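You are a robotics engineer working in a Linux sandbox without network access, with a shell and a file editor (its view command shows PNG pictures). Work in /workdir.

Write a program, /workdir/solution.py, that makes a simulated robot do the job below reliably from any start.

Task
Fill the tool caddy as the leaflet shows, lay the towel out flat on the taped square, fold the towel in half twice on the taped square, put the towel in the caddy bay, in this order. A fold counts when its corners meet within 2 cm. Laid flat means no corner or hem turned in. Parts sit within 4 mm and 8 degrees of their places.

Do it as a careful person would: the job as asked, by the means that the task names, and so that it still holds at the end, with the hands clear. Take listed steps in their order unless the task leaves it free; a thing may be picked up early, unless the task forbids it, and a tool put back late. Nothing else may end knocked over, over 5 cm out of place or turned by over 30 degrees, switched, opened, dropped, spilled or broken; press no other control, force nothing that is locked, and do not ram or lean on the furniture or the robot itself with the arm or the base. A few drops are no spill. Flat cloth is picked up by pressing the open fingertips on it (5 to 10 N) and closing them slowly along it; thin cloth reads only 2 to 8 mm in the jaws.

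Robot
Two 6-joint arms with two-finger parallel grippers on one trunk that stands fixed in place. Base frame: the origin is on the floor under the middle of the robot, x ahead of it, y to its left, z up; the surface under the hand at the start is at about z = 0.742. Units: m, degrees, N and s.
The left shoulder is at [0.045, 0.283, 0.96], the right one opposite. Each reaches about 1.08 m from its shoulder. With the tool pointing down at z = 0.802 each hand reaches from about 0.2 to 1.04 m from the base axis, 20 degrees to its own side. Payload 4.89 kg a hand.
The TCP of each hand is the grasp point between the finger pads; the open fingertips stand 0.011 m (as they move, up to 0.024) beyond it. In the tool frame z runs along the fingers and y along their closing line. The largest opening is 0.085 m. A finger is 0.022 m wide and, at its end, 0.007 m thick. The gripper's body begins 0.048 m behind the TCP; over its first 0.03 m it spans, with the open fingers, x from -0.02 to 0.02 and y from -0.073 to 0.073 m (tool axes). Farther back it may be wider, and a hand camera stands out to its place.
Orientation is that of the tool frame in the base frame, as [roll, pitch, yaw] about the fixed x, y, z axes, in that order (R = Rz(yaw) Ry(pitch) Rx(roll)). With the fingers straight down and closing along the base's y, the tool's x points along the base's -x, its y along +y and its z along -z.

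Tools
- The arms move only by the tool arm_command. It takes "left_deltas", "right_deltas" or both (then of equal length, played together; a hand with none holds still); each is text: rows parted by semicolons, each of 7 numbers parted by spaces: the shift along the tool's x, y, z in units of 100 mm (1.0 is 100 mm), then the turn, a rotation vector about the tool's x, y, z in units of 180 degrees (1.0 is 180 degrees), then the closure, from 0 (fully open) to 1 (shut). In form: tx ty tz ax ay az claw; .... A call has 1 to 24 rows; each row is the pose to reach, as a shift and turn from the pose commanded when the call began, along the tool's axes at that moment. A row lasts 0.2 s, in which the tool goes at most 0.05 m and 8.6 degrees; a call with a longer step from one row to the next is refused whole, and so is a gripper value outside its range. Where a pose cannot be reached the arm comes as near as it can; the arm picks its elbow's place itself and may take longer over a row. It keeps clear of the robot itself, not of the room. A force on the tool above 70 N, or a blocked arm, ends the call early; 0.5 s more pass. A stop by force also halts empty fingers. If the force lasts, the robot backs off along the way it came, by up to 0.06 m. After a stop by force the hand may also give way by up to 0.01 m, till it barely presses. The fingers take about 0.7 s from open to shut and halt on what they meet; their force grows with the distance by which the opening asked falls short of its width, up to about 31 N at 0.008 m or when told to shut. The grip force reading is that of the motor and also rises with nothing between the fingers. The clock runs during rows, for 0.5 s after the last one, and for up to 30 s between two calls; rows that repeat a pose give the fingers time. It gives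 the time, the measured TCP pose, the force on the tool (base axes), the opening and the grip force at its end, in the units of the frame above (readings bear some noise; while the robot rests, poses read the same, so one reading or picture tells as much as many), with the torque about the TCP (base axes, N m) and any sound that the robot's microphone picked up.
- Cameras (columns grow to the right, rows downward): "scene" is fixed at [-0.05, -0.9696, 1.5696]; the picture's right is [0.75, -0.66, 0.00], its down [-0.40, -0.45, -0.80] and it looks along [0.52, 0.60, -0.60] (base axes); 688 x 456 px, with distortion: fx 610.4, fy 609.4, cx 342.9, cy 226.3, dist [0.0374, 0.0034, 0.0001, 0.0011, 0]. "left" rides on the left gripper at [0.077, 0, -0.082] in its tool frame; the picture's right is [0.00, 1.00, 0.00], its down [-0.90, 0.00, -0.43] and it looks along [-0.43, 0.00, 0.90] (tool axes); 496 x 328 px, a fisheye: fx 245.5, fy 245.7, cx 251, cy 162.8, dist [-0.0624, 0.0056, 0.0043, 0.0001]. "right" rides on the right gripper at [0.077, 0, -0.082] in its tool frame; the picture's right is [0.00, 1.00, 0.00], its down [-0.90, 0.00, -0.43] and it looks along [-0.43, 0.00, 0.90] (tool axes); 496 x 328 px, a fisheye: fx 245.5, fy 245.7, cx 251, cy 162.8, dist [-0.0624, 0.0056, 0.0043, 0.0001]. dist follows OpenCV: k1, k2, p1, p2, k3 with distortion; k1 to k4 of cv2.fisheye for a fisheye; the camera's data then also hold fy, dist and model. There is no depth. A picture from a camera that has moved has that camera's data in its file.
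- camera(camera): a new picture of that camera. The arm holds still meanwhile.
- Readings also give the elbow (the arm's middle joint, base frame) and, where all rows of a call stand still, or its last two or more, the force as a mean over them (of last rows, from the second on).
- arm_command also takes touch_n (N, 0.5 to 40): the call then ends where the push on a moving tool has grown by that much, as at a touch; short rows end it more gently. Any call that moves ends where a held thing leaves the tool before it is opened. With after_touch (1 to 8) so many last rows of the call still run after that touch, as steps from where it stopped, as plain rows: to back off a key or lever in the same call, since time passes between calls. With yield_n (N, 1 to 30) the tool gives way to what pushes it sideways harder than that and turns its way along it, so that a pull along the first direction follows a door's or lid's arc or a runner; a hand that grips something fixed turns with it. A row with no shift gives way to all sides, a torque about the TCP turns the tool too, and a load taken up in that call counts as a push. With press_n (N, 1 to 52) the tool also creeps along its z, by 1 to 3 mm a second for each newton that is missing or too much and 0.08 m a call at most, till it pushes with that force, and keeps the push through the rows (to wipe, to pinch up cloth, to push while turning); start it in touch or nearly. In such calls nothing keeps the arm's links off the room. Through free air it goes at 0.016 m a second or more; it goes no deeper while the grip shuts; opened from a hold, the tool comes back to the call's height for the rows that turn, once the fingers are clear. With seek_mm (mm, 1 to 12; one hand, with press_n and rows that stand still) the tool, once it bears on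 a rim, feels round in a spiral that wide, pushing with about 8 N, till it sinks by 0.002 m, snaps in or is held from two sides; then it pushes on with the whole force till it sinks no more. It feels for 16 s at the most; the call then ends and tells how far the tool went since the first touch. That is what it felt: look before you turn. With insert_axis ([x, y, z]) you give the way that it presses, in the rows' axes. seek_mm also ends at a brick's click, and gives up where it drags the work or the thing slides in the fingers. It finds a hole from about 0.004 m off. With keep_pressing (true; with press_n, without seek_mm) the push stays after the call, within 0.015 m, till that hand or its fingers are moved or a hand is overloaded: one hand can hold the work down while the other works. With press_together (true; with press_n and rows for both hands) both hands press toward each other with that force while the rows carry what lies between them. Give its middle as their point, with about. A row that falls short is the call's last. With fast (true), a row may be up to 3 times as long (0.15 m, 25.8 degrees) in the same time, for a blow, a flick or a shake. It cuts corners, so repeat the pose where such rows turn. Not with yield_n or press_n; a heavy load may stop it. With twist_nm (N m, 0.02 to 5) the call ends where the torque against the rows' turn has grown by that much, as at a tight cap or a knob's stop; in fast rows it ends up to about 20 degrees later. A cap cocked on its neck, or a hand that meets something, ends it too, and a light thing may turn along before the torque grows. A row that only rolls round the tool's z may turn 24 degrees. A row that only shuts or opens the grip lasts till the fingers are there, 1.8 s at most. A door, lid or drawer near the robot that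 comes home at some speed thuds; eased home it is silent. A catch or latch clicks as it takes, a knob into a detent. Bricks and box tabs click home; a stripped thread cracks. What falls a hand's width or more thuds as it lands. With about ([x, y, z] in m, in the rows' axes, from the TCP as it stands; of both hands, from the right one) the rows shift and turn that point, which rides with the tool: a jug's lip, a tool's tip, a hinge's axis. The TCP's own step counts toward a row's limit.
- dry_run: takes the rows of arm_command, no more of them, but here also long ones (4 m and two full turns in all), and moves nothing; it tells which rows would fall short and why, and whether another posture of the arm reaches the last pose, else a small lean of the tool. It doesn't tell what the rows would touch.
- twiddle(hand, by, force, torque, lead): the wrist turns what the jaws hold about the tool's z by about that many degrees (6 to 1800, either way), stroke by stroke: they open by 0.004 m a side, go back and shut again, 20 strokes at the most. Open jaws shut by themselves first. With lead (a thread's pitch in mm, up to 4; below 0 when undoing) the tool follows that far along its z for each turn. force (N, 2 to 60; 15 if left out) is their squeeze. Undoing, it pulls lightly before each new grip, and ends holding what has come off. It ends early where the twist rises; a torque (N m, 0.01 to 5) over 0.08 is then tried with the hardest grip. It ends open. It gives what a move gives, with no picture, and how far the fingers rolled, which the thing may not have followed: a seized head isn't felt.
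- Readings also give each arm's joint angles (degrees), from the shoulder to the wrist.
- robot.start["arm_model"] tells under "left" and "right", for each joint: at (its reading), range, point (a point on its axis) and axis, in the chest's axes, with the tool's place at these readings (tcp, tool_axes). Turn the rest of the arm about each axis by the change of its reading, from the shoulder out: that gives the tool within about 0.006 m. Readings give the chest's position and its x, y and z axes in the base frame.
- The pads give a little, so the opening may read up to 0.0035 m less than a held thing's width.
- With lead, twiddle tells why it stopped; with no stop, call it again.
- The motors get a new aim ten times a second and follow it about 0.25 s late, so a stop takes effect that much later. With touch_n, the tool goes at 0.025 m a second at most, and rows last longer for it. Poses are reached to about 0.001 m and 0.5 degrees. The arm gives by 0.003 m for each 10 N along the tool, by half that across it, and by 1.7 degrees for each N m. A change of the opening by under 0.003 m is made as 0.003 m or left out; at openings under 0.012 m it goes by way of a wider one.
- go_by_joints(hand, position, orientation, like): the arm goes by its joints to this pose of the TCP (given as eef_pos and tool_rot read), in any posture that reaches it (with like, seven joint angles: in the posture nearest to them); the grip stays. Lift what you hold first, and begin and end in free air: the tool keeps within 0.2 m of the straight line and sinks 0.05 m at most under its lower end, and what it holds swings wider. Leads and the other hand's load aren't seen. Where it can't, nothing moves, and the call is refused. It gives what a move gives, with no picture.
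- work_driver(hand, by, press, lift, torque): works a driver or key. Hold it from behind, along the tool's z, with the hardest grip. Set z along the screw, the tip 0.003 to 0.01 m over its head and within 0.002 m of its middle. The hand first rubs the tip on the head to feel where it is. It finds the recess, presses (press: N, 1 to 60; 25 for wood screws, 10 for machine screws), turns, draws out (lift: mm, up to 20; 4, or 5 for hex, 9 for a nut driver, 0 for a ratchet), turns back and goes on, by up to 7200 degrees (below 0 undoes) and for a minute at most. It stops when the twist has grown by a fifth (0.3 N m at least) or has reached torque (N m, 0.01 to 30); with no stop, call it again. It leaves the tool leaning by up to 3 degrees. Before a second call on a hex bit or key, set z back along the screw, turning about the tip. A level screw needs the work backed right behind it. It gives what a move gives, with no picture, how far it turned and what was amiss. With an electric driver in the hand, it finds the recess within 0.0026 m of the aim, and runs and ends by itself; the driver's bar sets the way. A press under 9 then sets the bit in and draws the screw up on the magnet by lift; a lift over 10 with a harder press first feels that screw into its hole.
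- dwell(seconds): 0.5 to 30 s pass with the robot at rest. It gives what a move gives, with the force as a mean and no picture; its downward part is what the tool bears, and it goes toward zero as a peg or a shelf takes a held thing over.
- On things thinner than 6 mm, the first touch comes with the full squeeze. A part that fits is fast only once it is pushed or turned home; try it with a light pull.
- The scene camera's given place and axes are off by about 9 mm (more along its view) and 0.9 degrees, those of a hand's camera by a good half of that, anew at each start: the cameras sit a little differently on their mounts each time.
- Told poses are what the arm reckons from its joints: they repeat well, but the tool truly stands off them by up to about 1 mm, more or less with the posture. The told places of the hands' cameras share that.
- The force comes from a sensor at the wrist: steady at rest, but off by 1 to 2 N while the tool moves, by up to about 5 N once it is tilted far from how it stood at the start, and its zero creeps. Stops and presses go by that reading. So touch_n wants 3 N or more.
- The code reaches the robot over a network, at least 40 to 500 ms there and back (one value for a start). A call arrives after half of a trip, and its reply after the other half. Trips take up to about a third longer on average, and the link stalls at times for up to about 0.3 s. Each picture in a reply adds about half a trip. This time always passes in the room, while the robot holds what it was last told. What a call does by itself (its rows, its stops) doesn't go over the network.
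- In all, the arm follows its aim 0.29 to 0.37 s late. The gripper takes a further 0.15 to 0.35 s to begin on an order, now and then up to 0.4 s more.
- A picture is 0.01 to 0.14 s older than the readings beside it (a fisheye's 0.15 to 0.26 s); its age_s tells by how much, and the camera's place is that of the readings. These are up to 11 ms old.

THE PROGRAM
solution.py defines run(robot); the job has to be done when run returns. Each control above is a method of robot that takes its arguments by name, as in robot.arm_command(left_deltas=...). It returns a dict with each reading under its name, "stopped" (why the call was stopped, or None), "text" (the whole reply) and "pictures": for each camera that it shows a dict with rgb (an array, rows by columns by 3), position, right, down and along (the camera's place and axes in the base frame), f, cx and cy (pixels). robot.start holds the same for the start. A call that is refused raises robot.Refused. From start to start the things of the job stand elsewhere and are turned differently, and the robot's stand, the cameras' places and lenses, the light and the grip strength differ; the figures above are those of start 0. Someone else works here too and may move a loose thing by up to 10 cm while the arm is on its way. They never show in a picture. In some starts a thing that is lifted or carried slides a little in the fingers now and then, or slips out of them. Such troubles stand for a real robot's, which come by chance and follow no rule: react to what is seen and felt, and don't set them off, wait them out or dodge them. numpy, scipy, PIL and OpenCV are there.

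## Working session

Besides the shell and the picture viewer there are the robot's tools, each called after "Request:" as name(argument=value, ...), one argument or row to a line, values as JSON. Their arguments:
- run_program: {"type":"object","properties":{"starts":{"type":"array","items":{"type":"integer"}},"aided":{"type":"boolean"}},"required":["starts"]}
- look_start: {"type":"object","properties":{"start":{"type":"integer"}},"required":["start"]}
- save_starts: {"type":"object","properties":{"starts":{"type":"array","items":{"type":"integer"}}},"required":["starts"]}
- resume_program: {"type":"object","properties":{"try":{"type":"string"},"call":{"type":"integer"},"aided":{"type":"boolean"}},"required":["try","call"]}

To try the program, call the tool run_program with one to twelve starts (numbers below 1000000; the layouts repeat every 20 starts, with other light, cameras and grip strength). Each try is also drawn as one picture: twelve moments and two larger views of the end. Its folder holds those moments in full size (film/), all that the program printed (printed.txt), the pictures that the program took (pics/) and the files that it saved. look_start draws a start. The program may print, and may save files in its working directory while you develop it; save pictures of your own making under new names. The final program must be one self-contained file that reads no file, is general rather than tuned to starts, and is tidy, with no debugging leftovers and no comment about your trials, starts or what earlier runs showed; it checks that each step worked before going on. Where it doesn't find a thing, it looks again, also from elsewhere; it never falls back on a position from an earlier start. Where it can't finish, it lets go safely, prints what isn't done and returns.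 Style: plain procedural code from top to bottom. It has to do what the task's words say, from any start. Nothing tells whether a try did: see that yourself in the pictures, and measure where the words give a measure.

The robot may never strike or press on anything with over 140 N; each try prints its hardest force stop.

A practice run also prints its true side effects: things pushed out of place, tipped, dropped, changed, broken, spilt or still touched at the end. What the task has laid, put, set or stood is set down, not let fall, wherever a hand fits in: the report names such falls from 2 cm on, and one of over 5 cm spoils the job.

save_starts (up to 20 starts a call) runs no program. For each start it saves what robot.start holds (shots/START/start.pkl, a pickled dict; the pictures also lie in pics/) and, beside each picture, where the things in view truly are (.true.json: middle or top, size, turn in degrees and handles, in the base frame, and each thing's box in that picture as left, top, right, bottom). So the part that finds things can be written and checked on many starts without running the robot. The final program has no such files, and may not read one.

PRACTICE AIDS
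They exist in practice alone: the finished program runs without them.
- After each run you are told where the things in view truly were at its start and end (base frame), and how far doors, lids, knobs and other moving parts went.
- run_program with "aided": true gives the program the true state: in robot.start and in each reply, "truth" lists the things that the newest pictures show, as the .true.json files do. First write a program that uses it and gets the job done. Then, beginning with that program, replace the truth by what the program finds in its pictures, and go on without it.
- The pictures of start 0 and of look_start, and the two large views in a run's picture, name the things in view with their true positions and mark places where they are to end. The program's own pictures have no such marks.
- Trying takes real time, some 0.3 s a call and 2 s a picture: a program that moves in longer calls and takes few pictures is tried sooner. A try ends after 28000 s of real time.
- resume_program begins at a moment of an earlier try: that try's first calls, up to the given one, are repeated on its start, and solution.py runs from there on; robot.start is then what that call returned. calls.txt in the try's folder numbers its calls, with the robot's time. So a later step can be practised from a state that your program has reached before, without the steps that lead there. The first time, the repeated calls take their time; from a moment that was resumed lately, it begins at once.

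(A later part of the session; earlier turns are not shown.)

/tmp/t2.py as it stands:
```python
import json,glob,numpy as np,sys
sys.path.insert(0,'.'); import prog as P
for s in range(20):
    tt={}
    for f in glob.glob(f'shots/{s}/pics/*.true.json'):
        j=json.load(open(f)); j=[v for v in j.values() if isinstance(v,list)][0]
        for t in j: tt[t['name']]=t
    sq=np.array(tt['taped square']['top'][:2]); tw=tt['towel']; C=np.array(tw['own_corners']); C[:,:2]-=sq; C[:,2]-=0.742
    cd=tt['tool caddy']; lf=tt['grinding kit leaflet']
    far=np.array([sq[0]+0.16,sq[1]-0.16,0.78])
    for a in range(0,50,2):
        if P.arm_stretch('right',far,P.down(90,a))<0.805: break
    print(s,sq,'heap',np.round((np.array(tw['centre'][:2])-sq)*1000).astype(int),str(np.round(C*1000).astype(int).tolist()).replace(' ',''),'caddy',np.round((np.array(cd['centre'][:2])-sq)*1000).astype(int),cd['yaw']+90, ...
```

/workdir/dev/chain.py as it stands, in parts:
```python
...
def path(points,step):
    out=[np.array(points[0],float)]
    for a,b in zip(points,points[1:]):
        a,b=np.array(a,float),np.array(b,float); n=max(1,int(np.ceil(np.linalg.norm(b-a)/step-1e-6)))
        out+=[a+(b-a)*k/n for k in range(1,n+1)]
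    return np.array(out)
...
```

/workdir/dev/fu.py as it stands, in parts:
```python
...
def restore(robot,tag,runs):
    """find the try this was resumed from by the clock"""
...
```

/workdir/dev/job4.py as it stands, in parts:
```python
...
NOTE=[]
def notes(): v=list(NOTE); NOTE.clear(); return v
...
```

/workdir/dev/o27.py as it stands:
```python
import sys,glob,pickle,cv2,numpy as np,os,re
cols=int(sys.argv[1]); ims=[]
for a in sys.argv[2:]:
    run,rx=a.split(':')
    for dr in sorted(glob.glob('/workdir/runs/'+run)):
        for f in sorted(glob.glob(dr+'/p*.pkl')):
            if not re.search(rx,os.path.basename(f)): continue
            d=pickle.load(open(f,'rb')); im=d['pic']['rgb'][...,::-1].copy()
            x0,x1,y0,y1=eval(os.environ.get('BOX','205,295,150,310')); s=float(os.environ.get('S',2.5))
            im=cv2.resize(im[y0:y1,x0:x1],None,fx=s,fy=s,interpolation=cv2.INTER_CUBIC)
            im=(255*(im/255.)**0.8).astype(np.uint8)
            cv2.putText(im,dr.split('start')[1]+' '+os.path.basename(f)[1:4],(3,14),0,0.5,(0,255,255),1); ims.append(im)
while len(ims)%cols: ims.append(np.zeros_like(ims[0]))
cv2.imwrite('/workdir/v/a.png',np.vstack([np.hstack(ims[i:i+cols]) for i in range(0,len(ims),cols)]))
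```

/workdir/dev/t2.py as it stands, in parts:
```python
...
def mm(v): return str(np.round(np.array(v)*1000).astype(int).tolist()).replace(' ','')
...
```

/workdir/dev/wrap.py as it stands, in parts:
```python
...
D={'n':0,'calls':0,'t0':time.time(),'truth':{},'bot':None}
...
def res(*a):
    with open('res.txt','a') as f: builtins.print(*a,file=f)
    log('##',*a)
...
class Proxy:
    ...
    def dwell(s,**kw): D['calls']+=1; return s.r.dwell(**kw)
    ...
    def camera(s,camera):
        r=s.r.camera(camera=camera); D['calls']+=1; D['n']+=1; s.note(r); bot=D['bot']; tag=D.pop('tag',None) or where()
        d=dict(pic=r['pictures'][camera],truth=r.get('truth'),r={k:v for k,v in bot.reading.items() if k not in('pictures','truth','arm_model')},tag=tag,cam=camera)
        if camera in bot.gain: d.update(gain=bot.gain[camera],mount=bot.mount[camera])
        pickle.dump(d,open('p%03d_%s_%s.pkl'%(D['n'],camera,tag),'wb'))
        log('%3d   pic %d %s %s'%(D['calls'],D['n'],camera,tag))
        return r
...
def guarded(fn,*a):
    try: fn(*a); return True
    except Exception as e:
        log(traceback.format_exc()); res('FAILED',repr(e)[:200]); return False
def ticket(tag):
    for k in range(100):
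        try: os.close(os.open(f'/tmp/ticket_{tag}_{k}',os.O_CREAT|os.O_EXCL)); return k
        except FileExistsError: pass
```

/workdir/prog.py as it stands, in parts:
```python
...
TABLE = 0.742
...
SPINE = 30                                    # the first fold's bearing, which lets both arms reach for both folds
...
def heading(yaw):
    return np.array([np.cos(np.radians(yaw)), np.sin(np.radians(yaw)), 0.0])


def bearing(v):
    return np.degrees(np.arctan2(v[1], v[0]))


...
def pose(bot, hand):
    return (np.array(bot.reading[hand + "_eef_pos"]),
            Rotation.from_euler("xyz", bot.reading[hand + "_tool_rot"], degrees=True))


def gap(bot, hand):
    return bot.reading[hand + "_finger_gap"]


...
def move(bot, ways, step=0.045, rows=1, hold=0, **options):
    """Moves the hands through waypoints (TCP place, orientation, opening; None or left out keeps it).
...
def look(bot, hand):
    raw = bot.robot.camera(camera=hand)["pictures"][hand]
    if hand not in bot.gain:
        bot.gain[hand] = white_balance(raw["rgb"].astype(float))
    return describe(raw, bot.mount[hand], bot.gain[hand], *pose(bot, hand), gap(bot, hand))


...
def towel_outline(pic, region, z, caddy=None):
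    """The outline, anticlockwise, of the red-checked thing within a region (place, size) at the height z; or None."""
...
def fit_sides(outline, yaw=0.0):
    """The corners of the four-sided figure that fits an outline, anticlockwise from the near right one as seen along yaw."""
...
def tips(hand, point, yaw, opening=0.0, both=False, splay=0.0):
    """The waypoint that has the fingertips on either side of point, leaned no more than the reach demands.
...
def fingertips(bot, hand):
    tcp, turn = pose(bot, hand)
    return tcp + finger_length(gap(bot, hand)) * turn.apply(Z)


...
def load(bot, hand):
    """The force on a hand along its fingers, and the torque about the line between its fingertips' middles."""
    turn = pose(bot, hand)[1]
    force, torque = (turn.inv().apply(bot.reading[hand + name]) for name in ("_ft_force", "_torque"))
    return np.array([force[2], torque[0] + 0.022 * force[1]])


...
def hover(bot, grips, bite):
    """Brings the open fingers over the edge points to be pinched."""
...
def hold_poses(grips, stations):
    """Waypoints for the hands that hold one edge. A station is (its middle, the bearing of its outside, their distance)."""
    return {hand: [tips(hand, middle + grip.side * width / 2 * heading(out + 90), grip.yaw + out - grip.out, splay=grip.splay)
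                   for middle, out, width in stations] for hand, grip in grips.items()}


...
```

View /workdir/v/a.png

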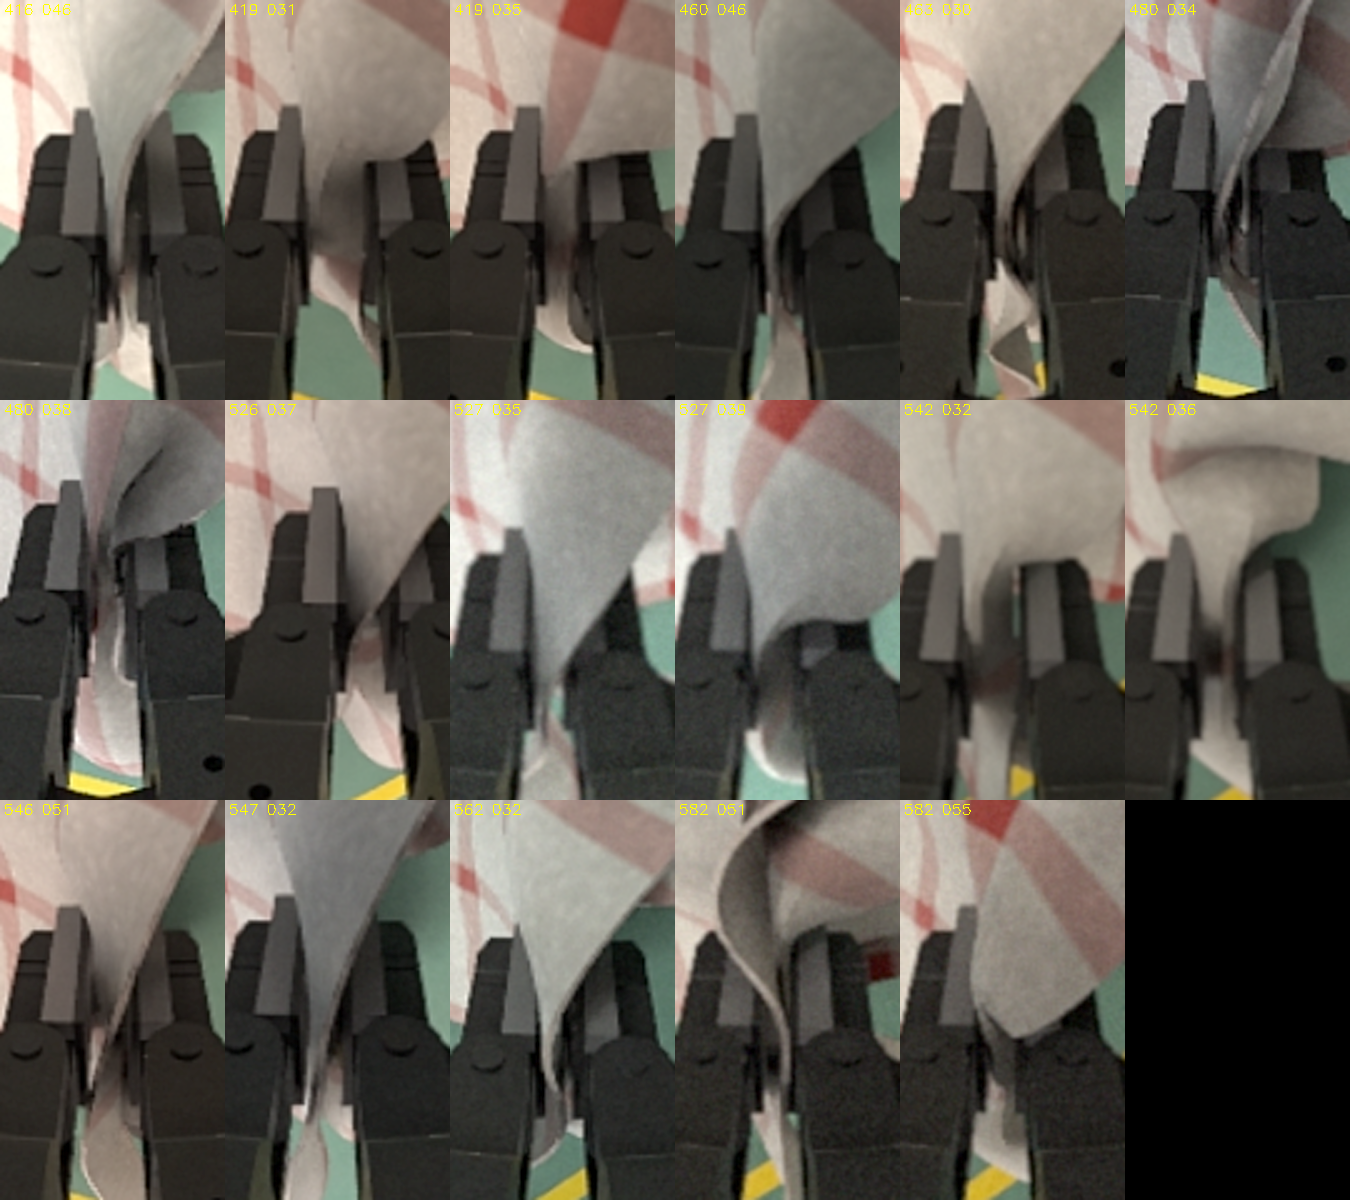

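```bash
cd /workdir; for s in 419 480 527 582 460 542; do echo $s; grep -n "left twice" -B1 -A1 runs/052_start$s/log.txt | head -3| cut -c1-150; done; sed -n 1,34p dev/fu.py; grep -n "class Proxy" -A45 dev/*.py | cut -d- -f3- | head -70
```

```text
419
105-105  202.9  735 spyv               l [0.7163,0.265,0.9463] F[-0.5,-0.4,-0.2] gap 0.0853 g0  
106:106   pic 28 left twice
107-##   TWICE [6,2,2] [9,-4,9] [3,-1,12] S10/12 ->stow g[55,67]
480
124-124  228.0  888 spyv               l [0.7201,0.1667,0.9452] F[0.3,-0.4,0.2] gap 0.0852 g0  
125:125   pic 31 left twice
126-##   TWICE [3,3,2] [10,-3,8] [7,-2,12] S10/13 ->stow g[36,65]
527
131-131  267.8  994 spyv               l [0.7241,0.1394,0.946] F[-0.3,1.0,1.1] gap 0.0851 g0  
132:132   pic 32 left twice
133-##   TWICE [8,4,2] [13,11,5] [10,11,9] S17/17 ->stow g[63,32]
582
224-223  382.0 1192 spyv               l [0.6321,0.3455,0.9459] F[0.1,0.3,-0.1] gap 0.0852 g0  
225:224   pic 48 left twice
226-##   TWICE [5,5,1] [16,1,1] [6,6,14] S16/17 ->stow g[44,28]
460
197-196  356.1  975 spyv               l [0.7225,0.1637,0.9463] F[-0.2,-0.1,0.0] gap 0.0853 g0  
198:197   pic 43 left twice
199-##   TWICE [7,-1,2] [8,-2,10] [2,6,12] S9/12 ->stow g[41,52]
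542
113-113  207.8  882 spyv               l [0.6296,0.3315,0.9461] F[0.0,0.7,0.4] gap 0.0853 g0  
114:114   pic 29 left twice
115-##   TWICE [17,-17,1] [21,-15,1] [17,-16,16] S25/27 ->stow g[52,48]
"""fold experiments"""
import sys; sys.path.insert(0,'/workdir/dev')
from t2 import *
def inframe(v,way): return np.array([v@heading(way),v@heading(way+90),v[2]])
def show(bot,tag,way,origin,cams=('left',),hands=True):
    for c in cams: D['tag']=tag; bot.robot.camera(camera=c)
    res('  %-6s'%tag,' '.join('%d%s'%(i,mm(inframe(k-level(origin,TABLE),way))) for i,k in enumerate(corners())),' '.join(h[0]+mm(inframe(fingertips(bot,h)-level(origin,TABLE),way)) for h in HANDS) if hands else '')
def edge(ends,sign,insets,rightcam=1,splay=0):
    """ends: hand -> end of the edge; sign +1: outside at line-90. rightcam +1 outward, -1 inward"""
    line=bearing(ends['left']-ends['right']); out=line-90*sign
    return {h:SimpleNamespace(point=level(ends[h]-s*insets[h]*heading(line),TABLE),out=out,side=s*sign,splay=splay,yaw=line if h=='right' and rightcam>0 else line-180) for h,s in SIDES.items()}
def grab(bot,G,bite):
    P.hover(bot,G,bite); g=P.pinch(bot,G,bite); return mm(np.array([g[h] for h in G])*10)
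def under(bot,G,way,total,depth,F,free,tag,drop=0.025):
    """F: where the free edge's middle is to lie; free(): (middle, outside bearing)"""
    a,b=fingertips(bot,'left'),fingertips(bot,'right'); w=np.linalg.norm(a-b)+0.002; m=level((a+b)/2,TABLE); out=G['left'].out; way=nearest(way,out); F=level(F,TABLE)
    u=heading(way); u0=heading(out); L=total-depth; R=total/2-depth; top=L+0.04
    ok=move(bot,hold_poses(G,[(m-0.01*u0+0.07*Z,out,w),(m-0.35*L*u0+0.85*L*Z,out,w),(F+top*Z,(out+way)/2,w),(F+0.05*u+top*Z,way,w)]),step=0.035,hold=3)
    pass
    ok&=move(bot,hold_poses(G,[(F+0.035*u+(L+0.005)*Z,way,w),(F-(total/2+0.03)*u+R*Z,way,w)]),step=0.025); show(bot,'back'+tag,way,F,('left','right'))
    E,way2=free(); way2=nearest(way2,way); u2=heading(way2); S=level(E,TABLE)-total/2*u2
    ok&=move(bot,hold_poses(G,[(S+R*np.cos(np.radians(a))*u2+R*np.sin(np.radians(a))*Z,way2,w) for a in np.linspace(90,np.degrees(np.arcsin(drop/R)),6)]),step=0.02); show(bot,'there'+tag,way,F,('left','right'))
    P.let_go_of_edge(bot,G)
    if not ok: res('  NOT OK')
    return way2
def flip(bot,G,total,depth,tag,drop=0.012,over=0.0):
    a,b=fingertips(bot,'left'),fingertips(bot,'right'); w=np.linalg.norm(a-b)+0.002; m=level((a+b)/2,TABLE); out=G['left'].out; u=heading(out)
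    E=(G['left'].point+G['right'].point)/2; S=E-total/2*u; R=total/2-depth
    ok=move(bot,hold_poses(G,[(S+(R+over*(a>90))*np.cos(np.radians(a))*u+(R*0.85*np.sin(np.radians(a))*(a<180)+drop*(a==180))*Z,out,w) for a in np.linspace(0,180,10)[1:]]),step=0.025); show(bot,'there'+tag,out+180,S-total/2*u,('left','scene'))
    move(bot,{h:[(None,None,0.05)] for h in G},hold=1); rise(bot,G,0.07)
    if not ok: res('  NOT OK')
    return out+180

import glob,pickle
dev/wrap.py:25:class Proxy:
    def __init__(s,robot): s.r=robot; s.start=robot.start; s.Refused=robot.Refused; s.note(robot.start)
    def note(s,r):
        for t in r.get('truth') or []: D['truth'][t['name']]=t
    def arm_command(s,**kw):
        r=s.r.arm_command(**kw); D['calls']+=1
        hs=[h for h in P.HANDS if h+'_deltas' in kw]
        extra=[l[:170] for l in r['text'].split('\n') if l and not l.startswith(('clock','left_','right_','chest','left joints','right joints'))]
        log('%3d %6.1f %4.0f %-18s'%(D['calls'],r['clock'],time.time()-D['t0'],where()),' | '.join('%s %s F%s%s gap %.4f g%.0f'%(h[0],r[h+'_eef_pos'],r[h+'_ft_force'],' T%s R%s'%(r[h+'_torque'],r[h+'_tool_rot']) if 'press_n' in kw or D.get('torque') else '',r[h+'_finger_gap'],r[h+'_grasp_force']) for h in hs).replace(', ',','),{k:v for k,v in kw.items() if 'deltas' not in k} or '',extra or '')
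        return r
    def dwell(s,**kw): D['calls']+=1; return s.r.dwell(**kw)
    def dry_run(s,**kw): D['calls']+=1; return s.r.dry_run(**kw)
    def go_by_joints(s,**kw): D['calls']+=1; return s.r.go_by_joints(**kw)
    def camera(s,camera):
        r=s.r.camera(camera=camera); D['calls']+=1; D['n']+=1; s.note(r); bot=D['bot']; tag=D.pop('tag',None) or where()
        d=dict(pic=r['pictures'][camera],truth=r.get('truth'),r={k:v for k,v in bot.reading.items() if k not in('pictures','truth','arm_model')},tag=tag,cam=camera)
        if camera in bot.gain: d.update(gain=bot.gain[camera],mount=bot.mount[camera])
        pickle.dump(d,open('p%03d_%s_%s.pkl'%(D['n'],camera,tag),'wb'))
        log('%3d   pic %d %s %s'%(D['calls'],D['n'],camera,tag))
        return r
def watch(*names):
    for name in names:
        def make(fn,name):
            def wrapped(*a,**k):
                v=fn(*a,**k); log('      %s(%s) -> %s'%(name,','.join(x.name for x in a if hasattr(x,'name')),short(v))); return v
            return wrapped
        setattr(P,name,make(getattr(P,name),name))
def begin(robot):
    shutil.copy('/workdir/prog.py','prog_used.py')
    D['bot']=bot=P.start(Proxy(robot)); return bot
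def truth(name): return D['truth'].get(name)
def guarded(fn,*a):
    try: fn(*a); return True
    except Exception as e:
        log(traceback.format_exc()); res('FAILED',repr(e)[:200]); return False
def ticket(tag):
    for k in range(100):
        try: os.close(os.open(f'/tmp/ticket_{tag}_{k}',os.O_CREAT|os.O_EXCL)); return k
        except FileExistsError: pass
```

```bash
cd /workdir; cat dev/t2.py | head -40; cat > dev/job6.py <<'E'
import sys; sys.path.insert(0,'/workdir/dev')
from job5 import *
def pinch2(bot,grips,bite,thick=0.0034,press=9,margin=0.016,keep=0.85,rate=0.0033,pics=False):
    opening=bite+margin; g=grips['left']; h='left'
    point=g.point-(bite-opening/2)*heading(g.out)
    roll=Rotation.from_rotvec(thick/(opening+0.007)*heading(g.out+90))
    way=[tips(h,point+z*Z,g.yaw,opening,True,g.splay) for z in (0.03,0.012,0.005,0.003)]
    move(bot,{h:[(p,roll*t,o) for p,t,o in way]},hold=3); idle=P.load(bot,h)
    move(bot,{h:[()]},rows=5,press_n=press)
    f,t=P.load(bot,h)-idle; NOTE.append('u%+.1f'%(t/(max(-f,4)*(opening+0.007)/2)))
    widths=np.linspace(opening,0.02,int((opening-0.02)/rate)+1); way=[]; tcp,turn=pose(bot,h)
    for reached,asked in zip([*widths,0.008],[*widths[1:],0.0,0.0]):
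        roll=keep*turn.apply(Y)[2]*(1-(opening+0.007)/(max(reached,0.02)+0.007))
        way.append((tcp-(opening-reached)/2*heading(g.out),turn*Rotation.from_rotvec(roll*X),asked))
    if pics:
        while len(way)>5:
            move(bot,{h:way[:3]},hold=1,press_n=press); way=way[3:]; D['tag']='closing'; bot.robot.camera(camera='left')
            f,t=P.load(bot,h)-idle; NOTE.append('%d:%+.1f(%.0f)'%(1000*gap(bot,h),t/(max(-f,4)*(gap(bot,h)+0.007)/2),-f))
    move(bot,{h:way},hold=3,press_n=press)
    bot.reading=bot.robot.dwell(seconds=1.0); NOTE.append('g%d'%(1e4*gap(bot,h)))
def resumed(robot,runs='052*'):
    bot=restore(robot,'twice',runs); bot.folds=2
    pic=look(bot,'left'); o=towel_outline(pic,((*pic.position[:2],0),(0.7,0.7)),TABLE+0.002,bot.caddy)
    D['way']=30; return bot,o
def lift_test(bot,outline,bite=0.056,inset=0.075,**kw):
    corners=fit_sides(outline,SPINE); first=bearing(corners[2]-corners[1])-90
    grips={"left":SimpleNamespace(point=corners[1]+inset*heading(first+90),out=first,yaw=first-90,side=0,splay=0)}
    P.hover(bot,grips,min(bite,0.069)); pinch2(bot,grips,bite,**kw)
    tip,back=fingertips(bot,'left'),-heading(first); hang=0.145-bite
    move(bot,hold_poses(grips,[(p,first,0) for p in (tip+0.04*Z+0.01*back,tip+0.07*Z+0.035*back)]),step=0.02,hold=3)
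    D['tag']='lifted'; look(bot,'left'); NOTE.append('g%d z%s'%(1e4*gap(bot,'left'),mm(corners_z())))
    move(bot,hold_poses(grips,[(tip+hang*(Z+0.6*back)+d*Z,first,0) for d in (0,0.07)]),step=0.025,hold=3)
    D['tag']='hung'; look(bot,'left'); NOTE.append('g%d z%s'%(1e4*gap(bot,'left'),mm(corners_z()-fingertips(bot,'left')[2]+TABLE)))
def corners_z(): return corners()[[1,2,3,0],2]-TABLE
E
cat > solution.py <<'E'
import sys; sys.path.insert(0,'/workdir/dev')
from job6 import *
V=[dict(pics=True),dict(),dict(thick=0.0046),dict(bite=0.064)]
def run(robot):
    k=ticket('ab'); bot,o=resumed(robot); v=V[k%len(V)]
    guarded(lambda:lift_test(bot,o,**v)); s=' '.join(map(str,(bot.source,v,*notes()))); res(s); print(s)
E
```

```text
"""dev helpers for the towel code in prog.py"""
import sys; sys.path.insert(0,'/workdir/dev')
from wrap import *
from prog import *
def corners(): return np.array(truth('towel')['own_corners'])
def mm(v): return str(np.round(np.array(v)*1000).astype(int).tolist()).replace(' ','')
def rel(i,j): K=corners(); return '%d-%d:%s'%(i,j,mm(K[i]-K[j]))
def spreadof(): K=corners(); return int(1000*max(np.linalg.norm(a-b) for a in K for b in K))
def state():
    t=truth('towel'); C=corners(); d=lambda i,j:int(1000*np.linalg.norm(C[i]-C[j]))
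    return '01:%d 12:%d 23:%d 03:%d z%s open %.2f top %d'%(d(0,1),d(1,2),d(2,3),d(0,3),mm(C[:,2]-TABLE),t['lies_open'],1000*(t['top_z']-TABLE))
def rels(b=1): return ' '.join(rel(i,b) for i in range(4) if i!=b)+' top %d SPREAD %d'%(1000*(truth('towel')['top_z']-TABLE),spreadof())
def peek(bot,tag='peek'): D['tag']=tag; look(bot,'left')
def tcaddy():
    t=truth('tool caddy'); a=t['yaw']+90; return np.r_[(np.array(t['centre'])+0.115*heading(a))[:2],a]
def seen(bot,tag,c,h): D['tag']=tag; return P.find_towel(bot,c,h)
def spy_pinch():
    """logs how far the corners moved in each pinch"""
    orig=P.pinch
    def spy(bot,spots,opening,drifts):
        K=corners(); g=orig(bot,spots,opening,drifts); msg=' '.join('%s%.1f'%(h[0],1000*g[h]) for h in g)
        if D.get('spy'): peek(bot,'pinched'); msg+=' moved '+mm((corners()-K)[:,:2])
        res('   pinch',msg); return g
    P.pinch=spy
def resume(robot,square,caddy=None):
    bot=begin(robot); bot.square=np.array(square,float); bot.caddy=caddy
    for h in HANDS: bot.opening[h]=0.0 if gap(bot,h)<0.009 else min(OPEN,gap(bot,h))
    return bot
def dry(bot,ways):
    deltas={}
    for h,way in ways.items():
        o,R=pose(bot,h); back=R.inv()
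        deltas[h+'_deltas']=';'.join(' '.join('%.5f'%v for v in [*back.apply(p-o)*10,*(back*t).as_rotvec()/np.pi,np.clip(1-g/OPEN,0,1)]) for p,t,g in way)
    try: return bot.robot.dry_run(**deltas)['text']
    except Exception as e: return 'REFUSED '+str(e)
```

Request:
resume_program(
  try="052_start419",
  call=106,
  aided=true,
)

```text
start 419: the program ran to its end; ended at 232 s after 19 calls; force stops 0; side effects: gk towel is still touched; picture: runs/053_start419/film.png
truly, at the start (base frame, m): tool caddy middle [0.563, -0.135, 0.756], turned -90.0 degrees; agate mortar middle [0.477, -0.325, 0.761], turned -90.0 degrees; brass sieve middle [0.55, -0.325, 0.76], turned -90.0 degrees; agate pestle middle [0.608, -0.325, 0.783], turned -90.0 degrees; powder brush middle [0.659, -0.325, 0.797], turned -90.0 degrees; micro spatula middle [0.71, -0.325, 0.802], turned -90.0 degrees; towel middle [0.624, 0.205, 0.759], its own corners [[0.56, 0.149, 0.743], [0.554, 0.249, 0.76], [0.66, 0.366, 0.743], [0.717, 0.119, 0.743]], 35% lying open; taped square top [0.65, 0.26, 0.742], turned -90.0 degrees; caddy bay top [0.527, -0.135, 0.746], turned -90.0 degrees; white drying tray middle [0.59, -0.325, 0.754], turned -90.0 degrees
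truly, at the end (base frame, m): tool caddy middle [0.563, -0.135, 0.756], turned -90.0 degrees; agate mortar middle [0.477, -0.325, 0.761], turned -90.0 degrees; brass sieve middle [0.55, -0.325, 0.76], turned -90.0 degrees; agate pestle middle [0.608, -0.325, 0.783], turned -90.0 degrees; powder brush middle [0.659, -0.325, 0.797], turned -90.0 degrees; micro spatula middle [0.71, -0.325, 0.802], turned -90.0 degrees; towel middle [0.671, 0.238, 0.859], its own corners [[0.7, 0.168, 0.949], [0.714, 0.211, 0.916], [0.72, 0.21, 0.922], [0.735, 0.206, 0.927]], 10% lying open; taped square top [0.65, 0.26, 0.742], turned -90.0 degrees; caddy bay top [0.527, -0.135, 0.746], turned -90.0 degrees; white drying tray middle [0.59, -0.325, 0.754], turned -90.0 degrees
052_start419 {'pics': True} u-0.2 63:+0.3(9) 52:-0.4(10) 40:-0.3(9) 31:+0.1(9) g64 g49 z[79,86,89,113] g49 z[12,18,23,45]
```

Request:
resume_program(
  try="052_start419",
  call=106,
  aided=true,
)

```text
start 419: the program ran to its end; ended at 225 s after 11 calls; force stops 0; side effects: gk towel is still touched; picture: runs/054_start419/film.png
truly, at the start (base frame, m): tool caddy middle [0.563, -0.135, 0.756], turned -90.0 degrees; agate mortar middle [0.477, -0.325, 0.761], turned -90.0 degrees; brass sieve middle [0.55, -0.325, 0.76], turned -90.0 degrees; agate pestle middle [0.608, -0.325, 0.783], turned -90.0 degrees; powder brush middle [0.659, -0.325, 0.797], turned -90.0 degrees; micro spatula middle [0.71, -0.325, 0.802], turned -90.0 degrees; towel middle [0.624, 0.205, 0.759], its own corners [[0.56, 0.149, 0.743], [0.554, 0.249, 0.76], [0.66, 0.366, 0.743], [0.717, 0.119, 0.743]], 35% lying open; taped square top [0.65, 0.26, 0.742], turned -90.0 degrees; caddy bay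 top [0.527, -0.135, 0.746], turned -90.0 degrees; white drying tray middle [0.59, -0.325, 0.754], turned -90.0 degrees
truly, at the end (base frame, m): tool caddy middle [0.563, -0.135, 0.756], turned -90.0 degrees; agate mortar middle [0.477, -0.325, 0.761], turned -90.0 degrees; brass sieve middle [0.55, -0.325, 0.76], turned -90.0 degrees; agate pestle middle [0.608, -0.325, 0.783], turned -90.0 degrees; powder brush middle [0.659, -0.325, 0.797], turned -90.0 degrees; micro spatula middle [0.71, -0.325, 0.802], turned -90.0 degrees; towel middle [0.669, 0.238, 0.861], its own corners [[0.699, 0.174, 0.955], [0.713, 0.211, 0.91], [0.719, 0.2, 0.921], [0.731, 0.201, 0.93]], 10% lying open; taped square top [0.65, 0.26, 0.742], turned -90.0 degrees; caddy bay top [0.527, -0.135, 0.746], turned -90.0 degrees; white drying tray middle [0.59, -0.325, 0.754], turned -90.0 degrees
052_start419 {} u+0.1 g35 g35 z[75,89,96,121] g35 z[7,17,27,52]
```

```bash
cd /workdir; BOX='130,370,60,300' S=1.4 python dev/o27.py 4 '053*:closing|lifted|hung' '054*:lifted|hung'
```

```text
(no output)
```

View /workdir/v/a.png

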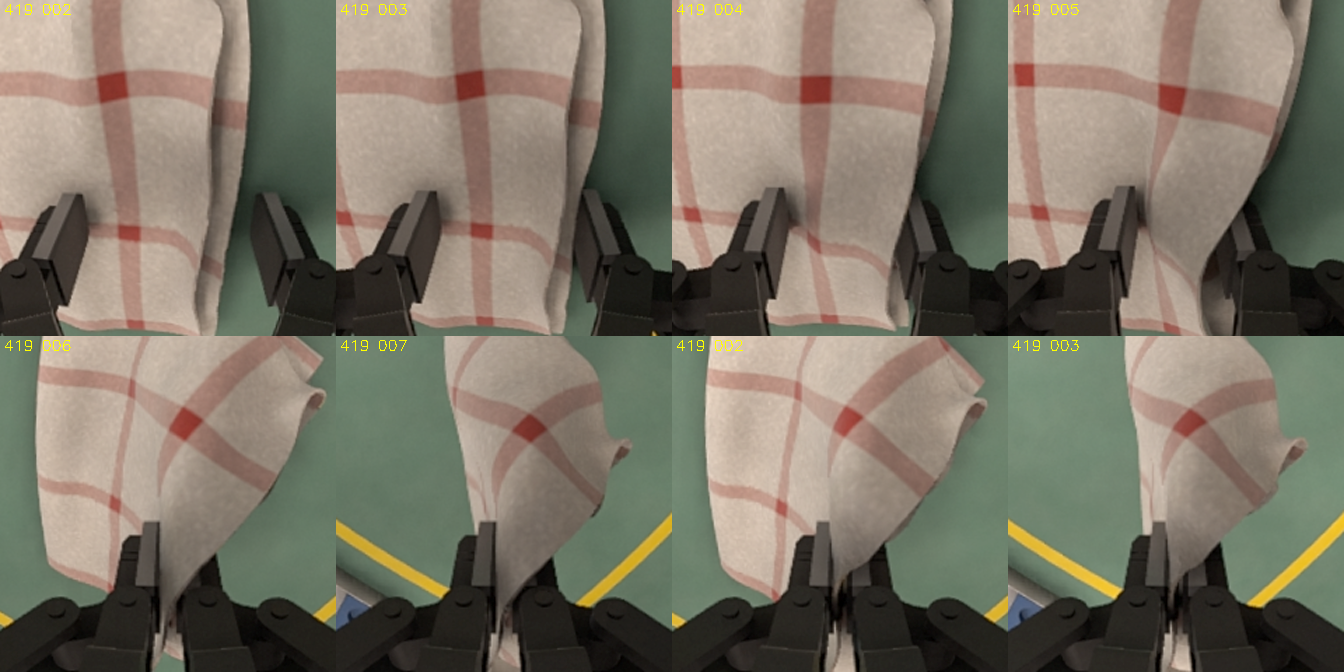

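```bash
cd /workdir; cat > solution.py <<'E'
import sys; sys.path.insert(0,'/workdir/dev')
from job6 import *
V=[dict(thick=0.0025),dict(thick=0.0045),dict(bite=0.066,thick=0.0025),dict(bite=0.066,thick=0.0042)]
def run(robot):
    k=ticket('ac'); bot,o=resumed(robot); v=V[k%len(V)]
    guarded(lambda:lift_test(bot,o,**v)); s=' '.join(map(str,(bot.source,v,*notes()))); res(s); print(s)
E
```

```text
(no output)
```

Request:
resume_program(
  try="052_start419",
  call=106,
  aided=true,
)

```text
start 419: the program ran to its end; ended at 225 s after 11 calls; force stops 0; side effects: gk towel is still touched; picture: runs/055_start419/film.png
truly, at the start (base frame, m): tool caddy middle [0.563, -0.135, 0.756], turned -90.0 degrees; agate mortar middle [0.477, -0.325, 0.761], turned -90.0 degrees; brass sieve middle [0.55, -0.325, 0.76], turned -90.0 degrees; agate pestle middle [0.608, -0.325, 0.783], turned -90.0 degrees; powder brush middle [0.659, -0.325, 0.797], turned -90.0 degrees; micro spatula middle [0.71, -0.325, 0.802], turned -90.0 degrees; towel middle [0.624, 0.205, 0.759], its own corners [[0.56, 0.149, 0.743], [0.554, 0.249, 0.76], [0.66, 0.366, 0.743], [0.717, 0.119, 0.743]], 35% lying open; taped square top [0.65, 0.26, 0.742], turned -90.0 degrees; caddy bay top [0.527, -0.135, 0.746], turned -90.0 degrees; white drying tray middle [0.59, -0.325, 0.754], turned -90.0 degrees
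truly, at the end (base frame, m): tool caddy middle [0.563, -0.135, 0.756], turned -90.0 degrees; agate mortar middle [0.477, -0.325, 0.761], turned -90.0 degrees; brass sieve middle [0.55, -0.325, 0.76], turned -90.0 degrees; agate pestle middle [0.608, -0.325, 0.783], turned -90.0 degrees; powder brush middle [0.659, -0.325, 0.797], turned -90.0 degrees; micro spatula middle [0.71, -0.325, 0.802], turned -90.0 degrees; towel middle [0.669, 0.24, 0.864], its own corners [[0.721, 0.186, 0.952], [0.715, 0.21, 0.916], [0.722, 0.219, 0.922], [0.737, 0.215, 0.926]], 11% lying open; taped square top [0.65, 0.26, 0.742], turned -90.0 degrees; caddy bay top [0.527, -0.135, 0.746], turned -90.0 degrees; white drying tray middle [0.59, -0.325, 0.754], turned -90.0 degrees
052_start419 {'thick': 0.0025} u+0.3 g41 g41 z[81,86,90,119] g41 z[12,20,23,50]
```

Request:
resume_program(
  try="052_start419",
  call=106,
  aided=true,
)

```text
start 419: the program ran to its end; ended at 225 s after 11 calls; force stops 0; side effects: gk towel is still touched; picture: runs/056_start419/film.png
truly, at the start (base frame, m): tool caddy middle [0.563, -0.135, 0.756], turned -90.0 degrees; agate mortar middle [0.477, -0.325, 0.761], turned -90.0 degrees; brass sieve middle [0.55, -0.325, 0.76], turned -90.0 degrees; agate pestle middle [0.608, -0.325, 0.783], turned -90.0 degrees; powder brush middle [0.659, -0.325, 0.797], turned -90.0 degrees; micro spatula middle [0.71, -0.325, 0.802], turned -90.0 degrees; towel middle [0.624, 0.205, 0.759], its own corners [[0.56, 0.149, 0.743], [0.554, 0.249, 0.76], [0.66, 0.366, 0.743], [0.717, 0.119, 0.743]], 35% lying open; taped square top [0.65, 0.26, 0.742], turned -90.0 degrees; caddy bay top [0.527, -0.135, 0.746], turned -90.0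 degrees; white drying tray middle [0.59, -0.325, 0.754], turned -90.0 degrees
truly, at the end (base frame, m): tool caddy middle [0.563, -0.135, 0.756], turned -90.0 degrees; agate mortar middle [0.477, -0.325, 0.761], turned -90.0 degrees; brass sieve middle [0.55, -0.325, 0.76], turned -90.0 degrees; agate pestle middle [0.608, -0.325, 0.783], turned -90.0 degrees; powder brush middle [0.659, -0.325, 0.797], turned -90.0 degrees; micro spatula middle [0.71, -0.325, 0.802], turned -90.0 degrees; towel middle [0.677, 0.248, 0.809], its own corners [[0.735, 0.209, 0.931], [0.78, 0.231, 0.743], [0.767, 0.21, 0.743], [0.734, 0.226, 0.892]], 18% lying open; taped square top [0.65, 0.26, 0.742], turned -90.0 degrees; caddy bay top [0.527, -0.135, 0.746], turned -90.0 degrees; white drying tray middle [0.59, -0.325, 0.754], turned -90.0 degrees
052_start419 {'thick': 0.0045} u-0.8 g104 g99 z[2,69,82,100] g99 z[-160,-160,-11,28]
```

Request:
resume_program(
  try="052_start419",
  call=106,
  aided=true,
)

```text
start 419: the program ran to its end; ended at 226 s after 11 calls; force stops 0; side effects: gk towel is still touched; picture: runs/057_start419/film.png
truly, at the start (base frame, m): tool caddy middle [0.563, -0.135, 0.756], turned -90.0 degrees; agate mortar middle [0.477, -0.325, 0.761], turned -90.0 degrees; brass sieve middle [0.55, -0.325, 0.76], turned -90.0 degrees; agate pestle middle [0.608, -0.325, 0.783], turned -90.0 degrees; powder brush middle [0.659, -0.325, 0.797], turned -90.0 degrees; micro spatula middle [0.71, -0.325, 0.802], turned -90.0 degrees; towel middle [0.624, 0.205, 0.759], its own corners [[0.56, 0.149, 0.743], [0.554, 0.249, 0.76], [0.66, 0.366, 0.743], [0.717, 0.119, 0.743]], 35% lying open; taped square top [0.65,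 0.26, 0.742], turned -90.0 degrees; caddy bay top [0.527, -0.135, 0.746], turned -90.0 degrees; white drying tray middle [0.59, -0.325, 0.754], turned -90.0 degrees
truly, at the end (base frame, m): tool caddy middle [0.563, -0.135, 0.756], turned -90.0 degrees; agate mortar middle [0.477, -0.325, 0.761], turned -90.0 degrees; brass sieve middle [0.55, -0.325, 0.76], turned -90.0 degrees; agate pestle middle [0.608, -0.325, 0.783], turned -90.0 degrees; powder brush middle [0.659, -0.325, 0.797], turned -90.0 degrees; micro spatula middle [0.71, -0.325, 0.802], turned -90.0 degrees; towel middle [0.662, 0.237, 0.867], its own corners [[0.731, 0.202, 0.923], [0.714, 0.235, 0.898], [0.724, 0.213, 0.909], [0.73, 0.21, 0.913]], 10% lying open; taped square top [0.65, 0.26, 0.742], turned -90.0 degrees; caddy bay top [0.527, -0.135, 0.746], turned -90.0 degrees; white drying tray middle [0.59, -0.325, 0.754], turned -90.0 degrees
052_start419 {'bite': 0.066, 'thick': 0.0025} u+0.5 g64 g61 z[67,83,87,98] g61 z[4,15,19,29]
```

Request:
resume_program(
  try="052_start419",
  call=106,
  aided=true,
)

```text
start 419: the program ran to its end; ended at 226 s after 11 calls; force stops 0; side effects: gk towel is still touched; picture: runs/058_start419/film.png
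truly, at the start (base frame, m): tool caddy middle [0.563, -0.135, 0.756], turned -90.0 degrees; agate mortar middle [0.477, -0.325, 0.761], turned -90.0 degrees; brass sieve middle [0.55, -0.325, 0.76], turned -90.0 degrees; agate pestle middle [0.608, -0.325, 0.783], turned -90.0 degrees; powder brush middle [0.659, -0.325, 0.797], turned -90.0 degrees; micro spatula middle [0.71, -0.325, 0.802], turned -90.0 degrees; towel middle [0.624, 0.205, 0.759], its own corners [[0.56, 0.149, 0.743], [0.554, 0.249, 0.76], [0.66, 0.366, 0.743], [0.717, 0.119, 0.743]], 35% lying open; taped square top [0.65, 0.26, 0.742], turned -90.0 degrees; caddy bay top [0.527, -0.135, 0.746], turned -90.0 degrees; white drying tray middle [0.59, -0.325, 0.754], turned -90.0 degrees
truly, at the end (base frame, m): tool caddy middle [0.563, -0.135, 0.756], turned -90.0 degrees; agate mortar middle [0.477, -0.325, 0.761], turned -90.0 degrees; brass sieve middle [0.55, -0.325, 0.76], turned -90.0 degrees; agate pestle middle [0.608, -0.325, 0.783], turned -90.0 degrees; powder brush middle [0.659, -0.325, 0.797], turned -90.0 degrees; micro spatula middle [0.71, -0.325, 0.802], turned -90.0 degrees; towel middle [0.666, 0.238, 0.86], its own corners [[0.735, 0.211, 0.908], [0.728, 0.204, 0.892], [0.73, 0.215, 0.893], [0.735, 0.213, 0.898]], 10% lying open; taped square top [0.65, 0.26, 0.742], turned -90.0 degrees; caddy bay top [0.527, -0.135, 0.746], turned -90.0 degrees; white drying tray middle [0.59, -0.325, 0.754], turned -90.0 degrees
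052_start419 {'bite': 0.066, 'thick': 0.0042} u-0.1 g104 g92 z[68,68,75,86] g92 z[-2,-1,4,14]
```

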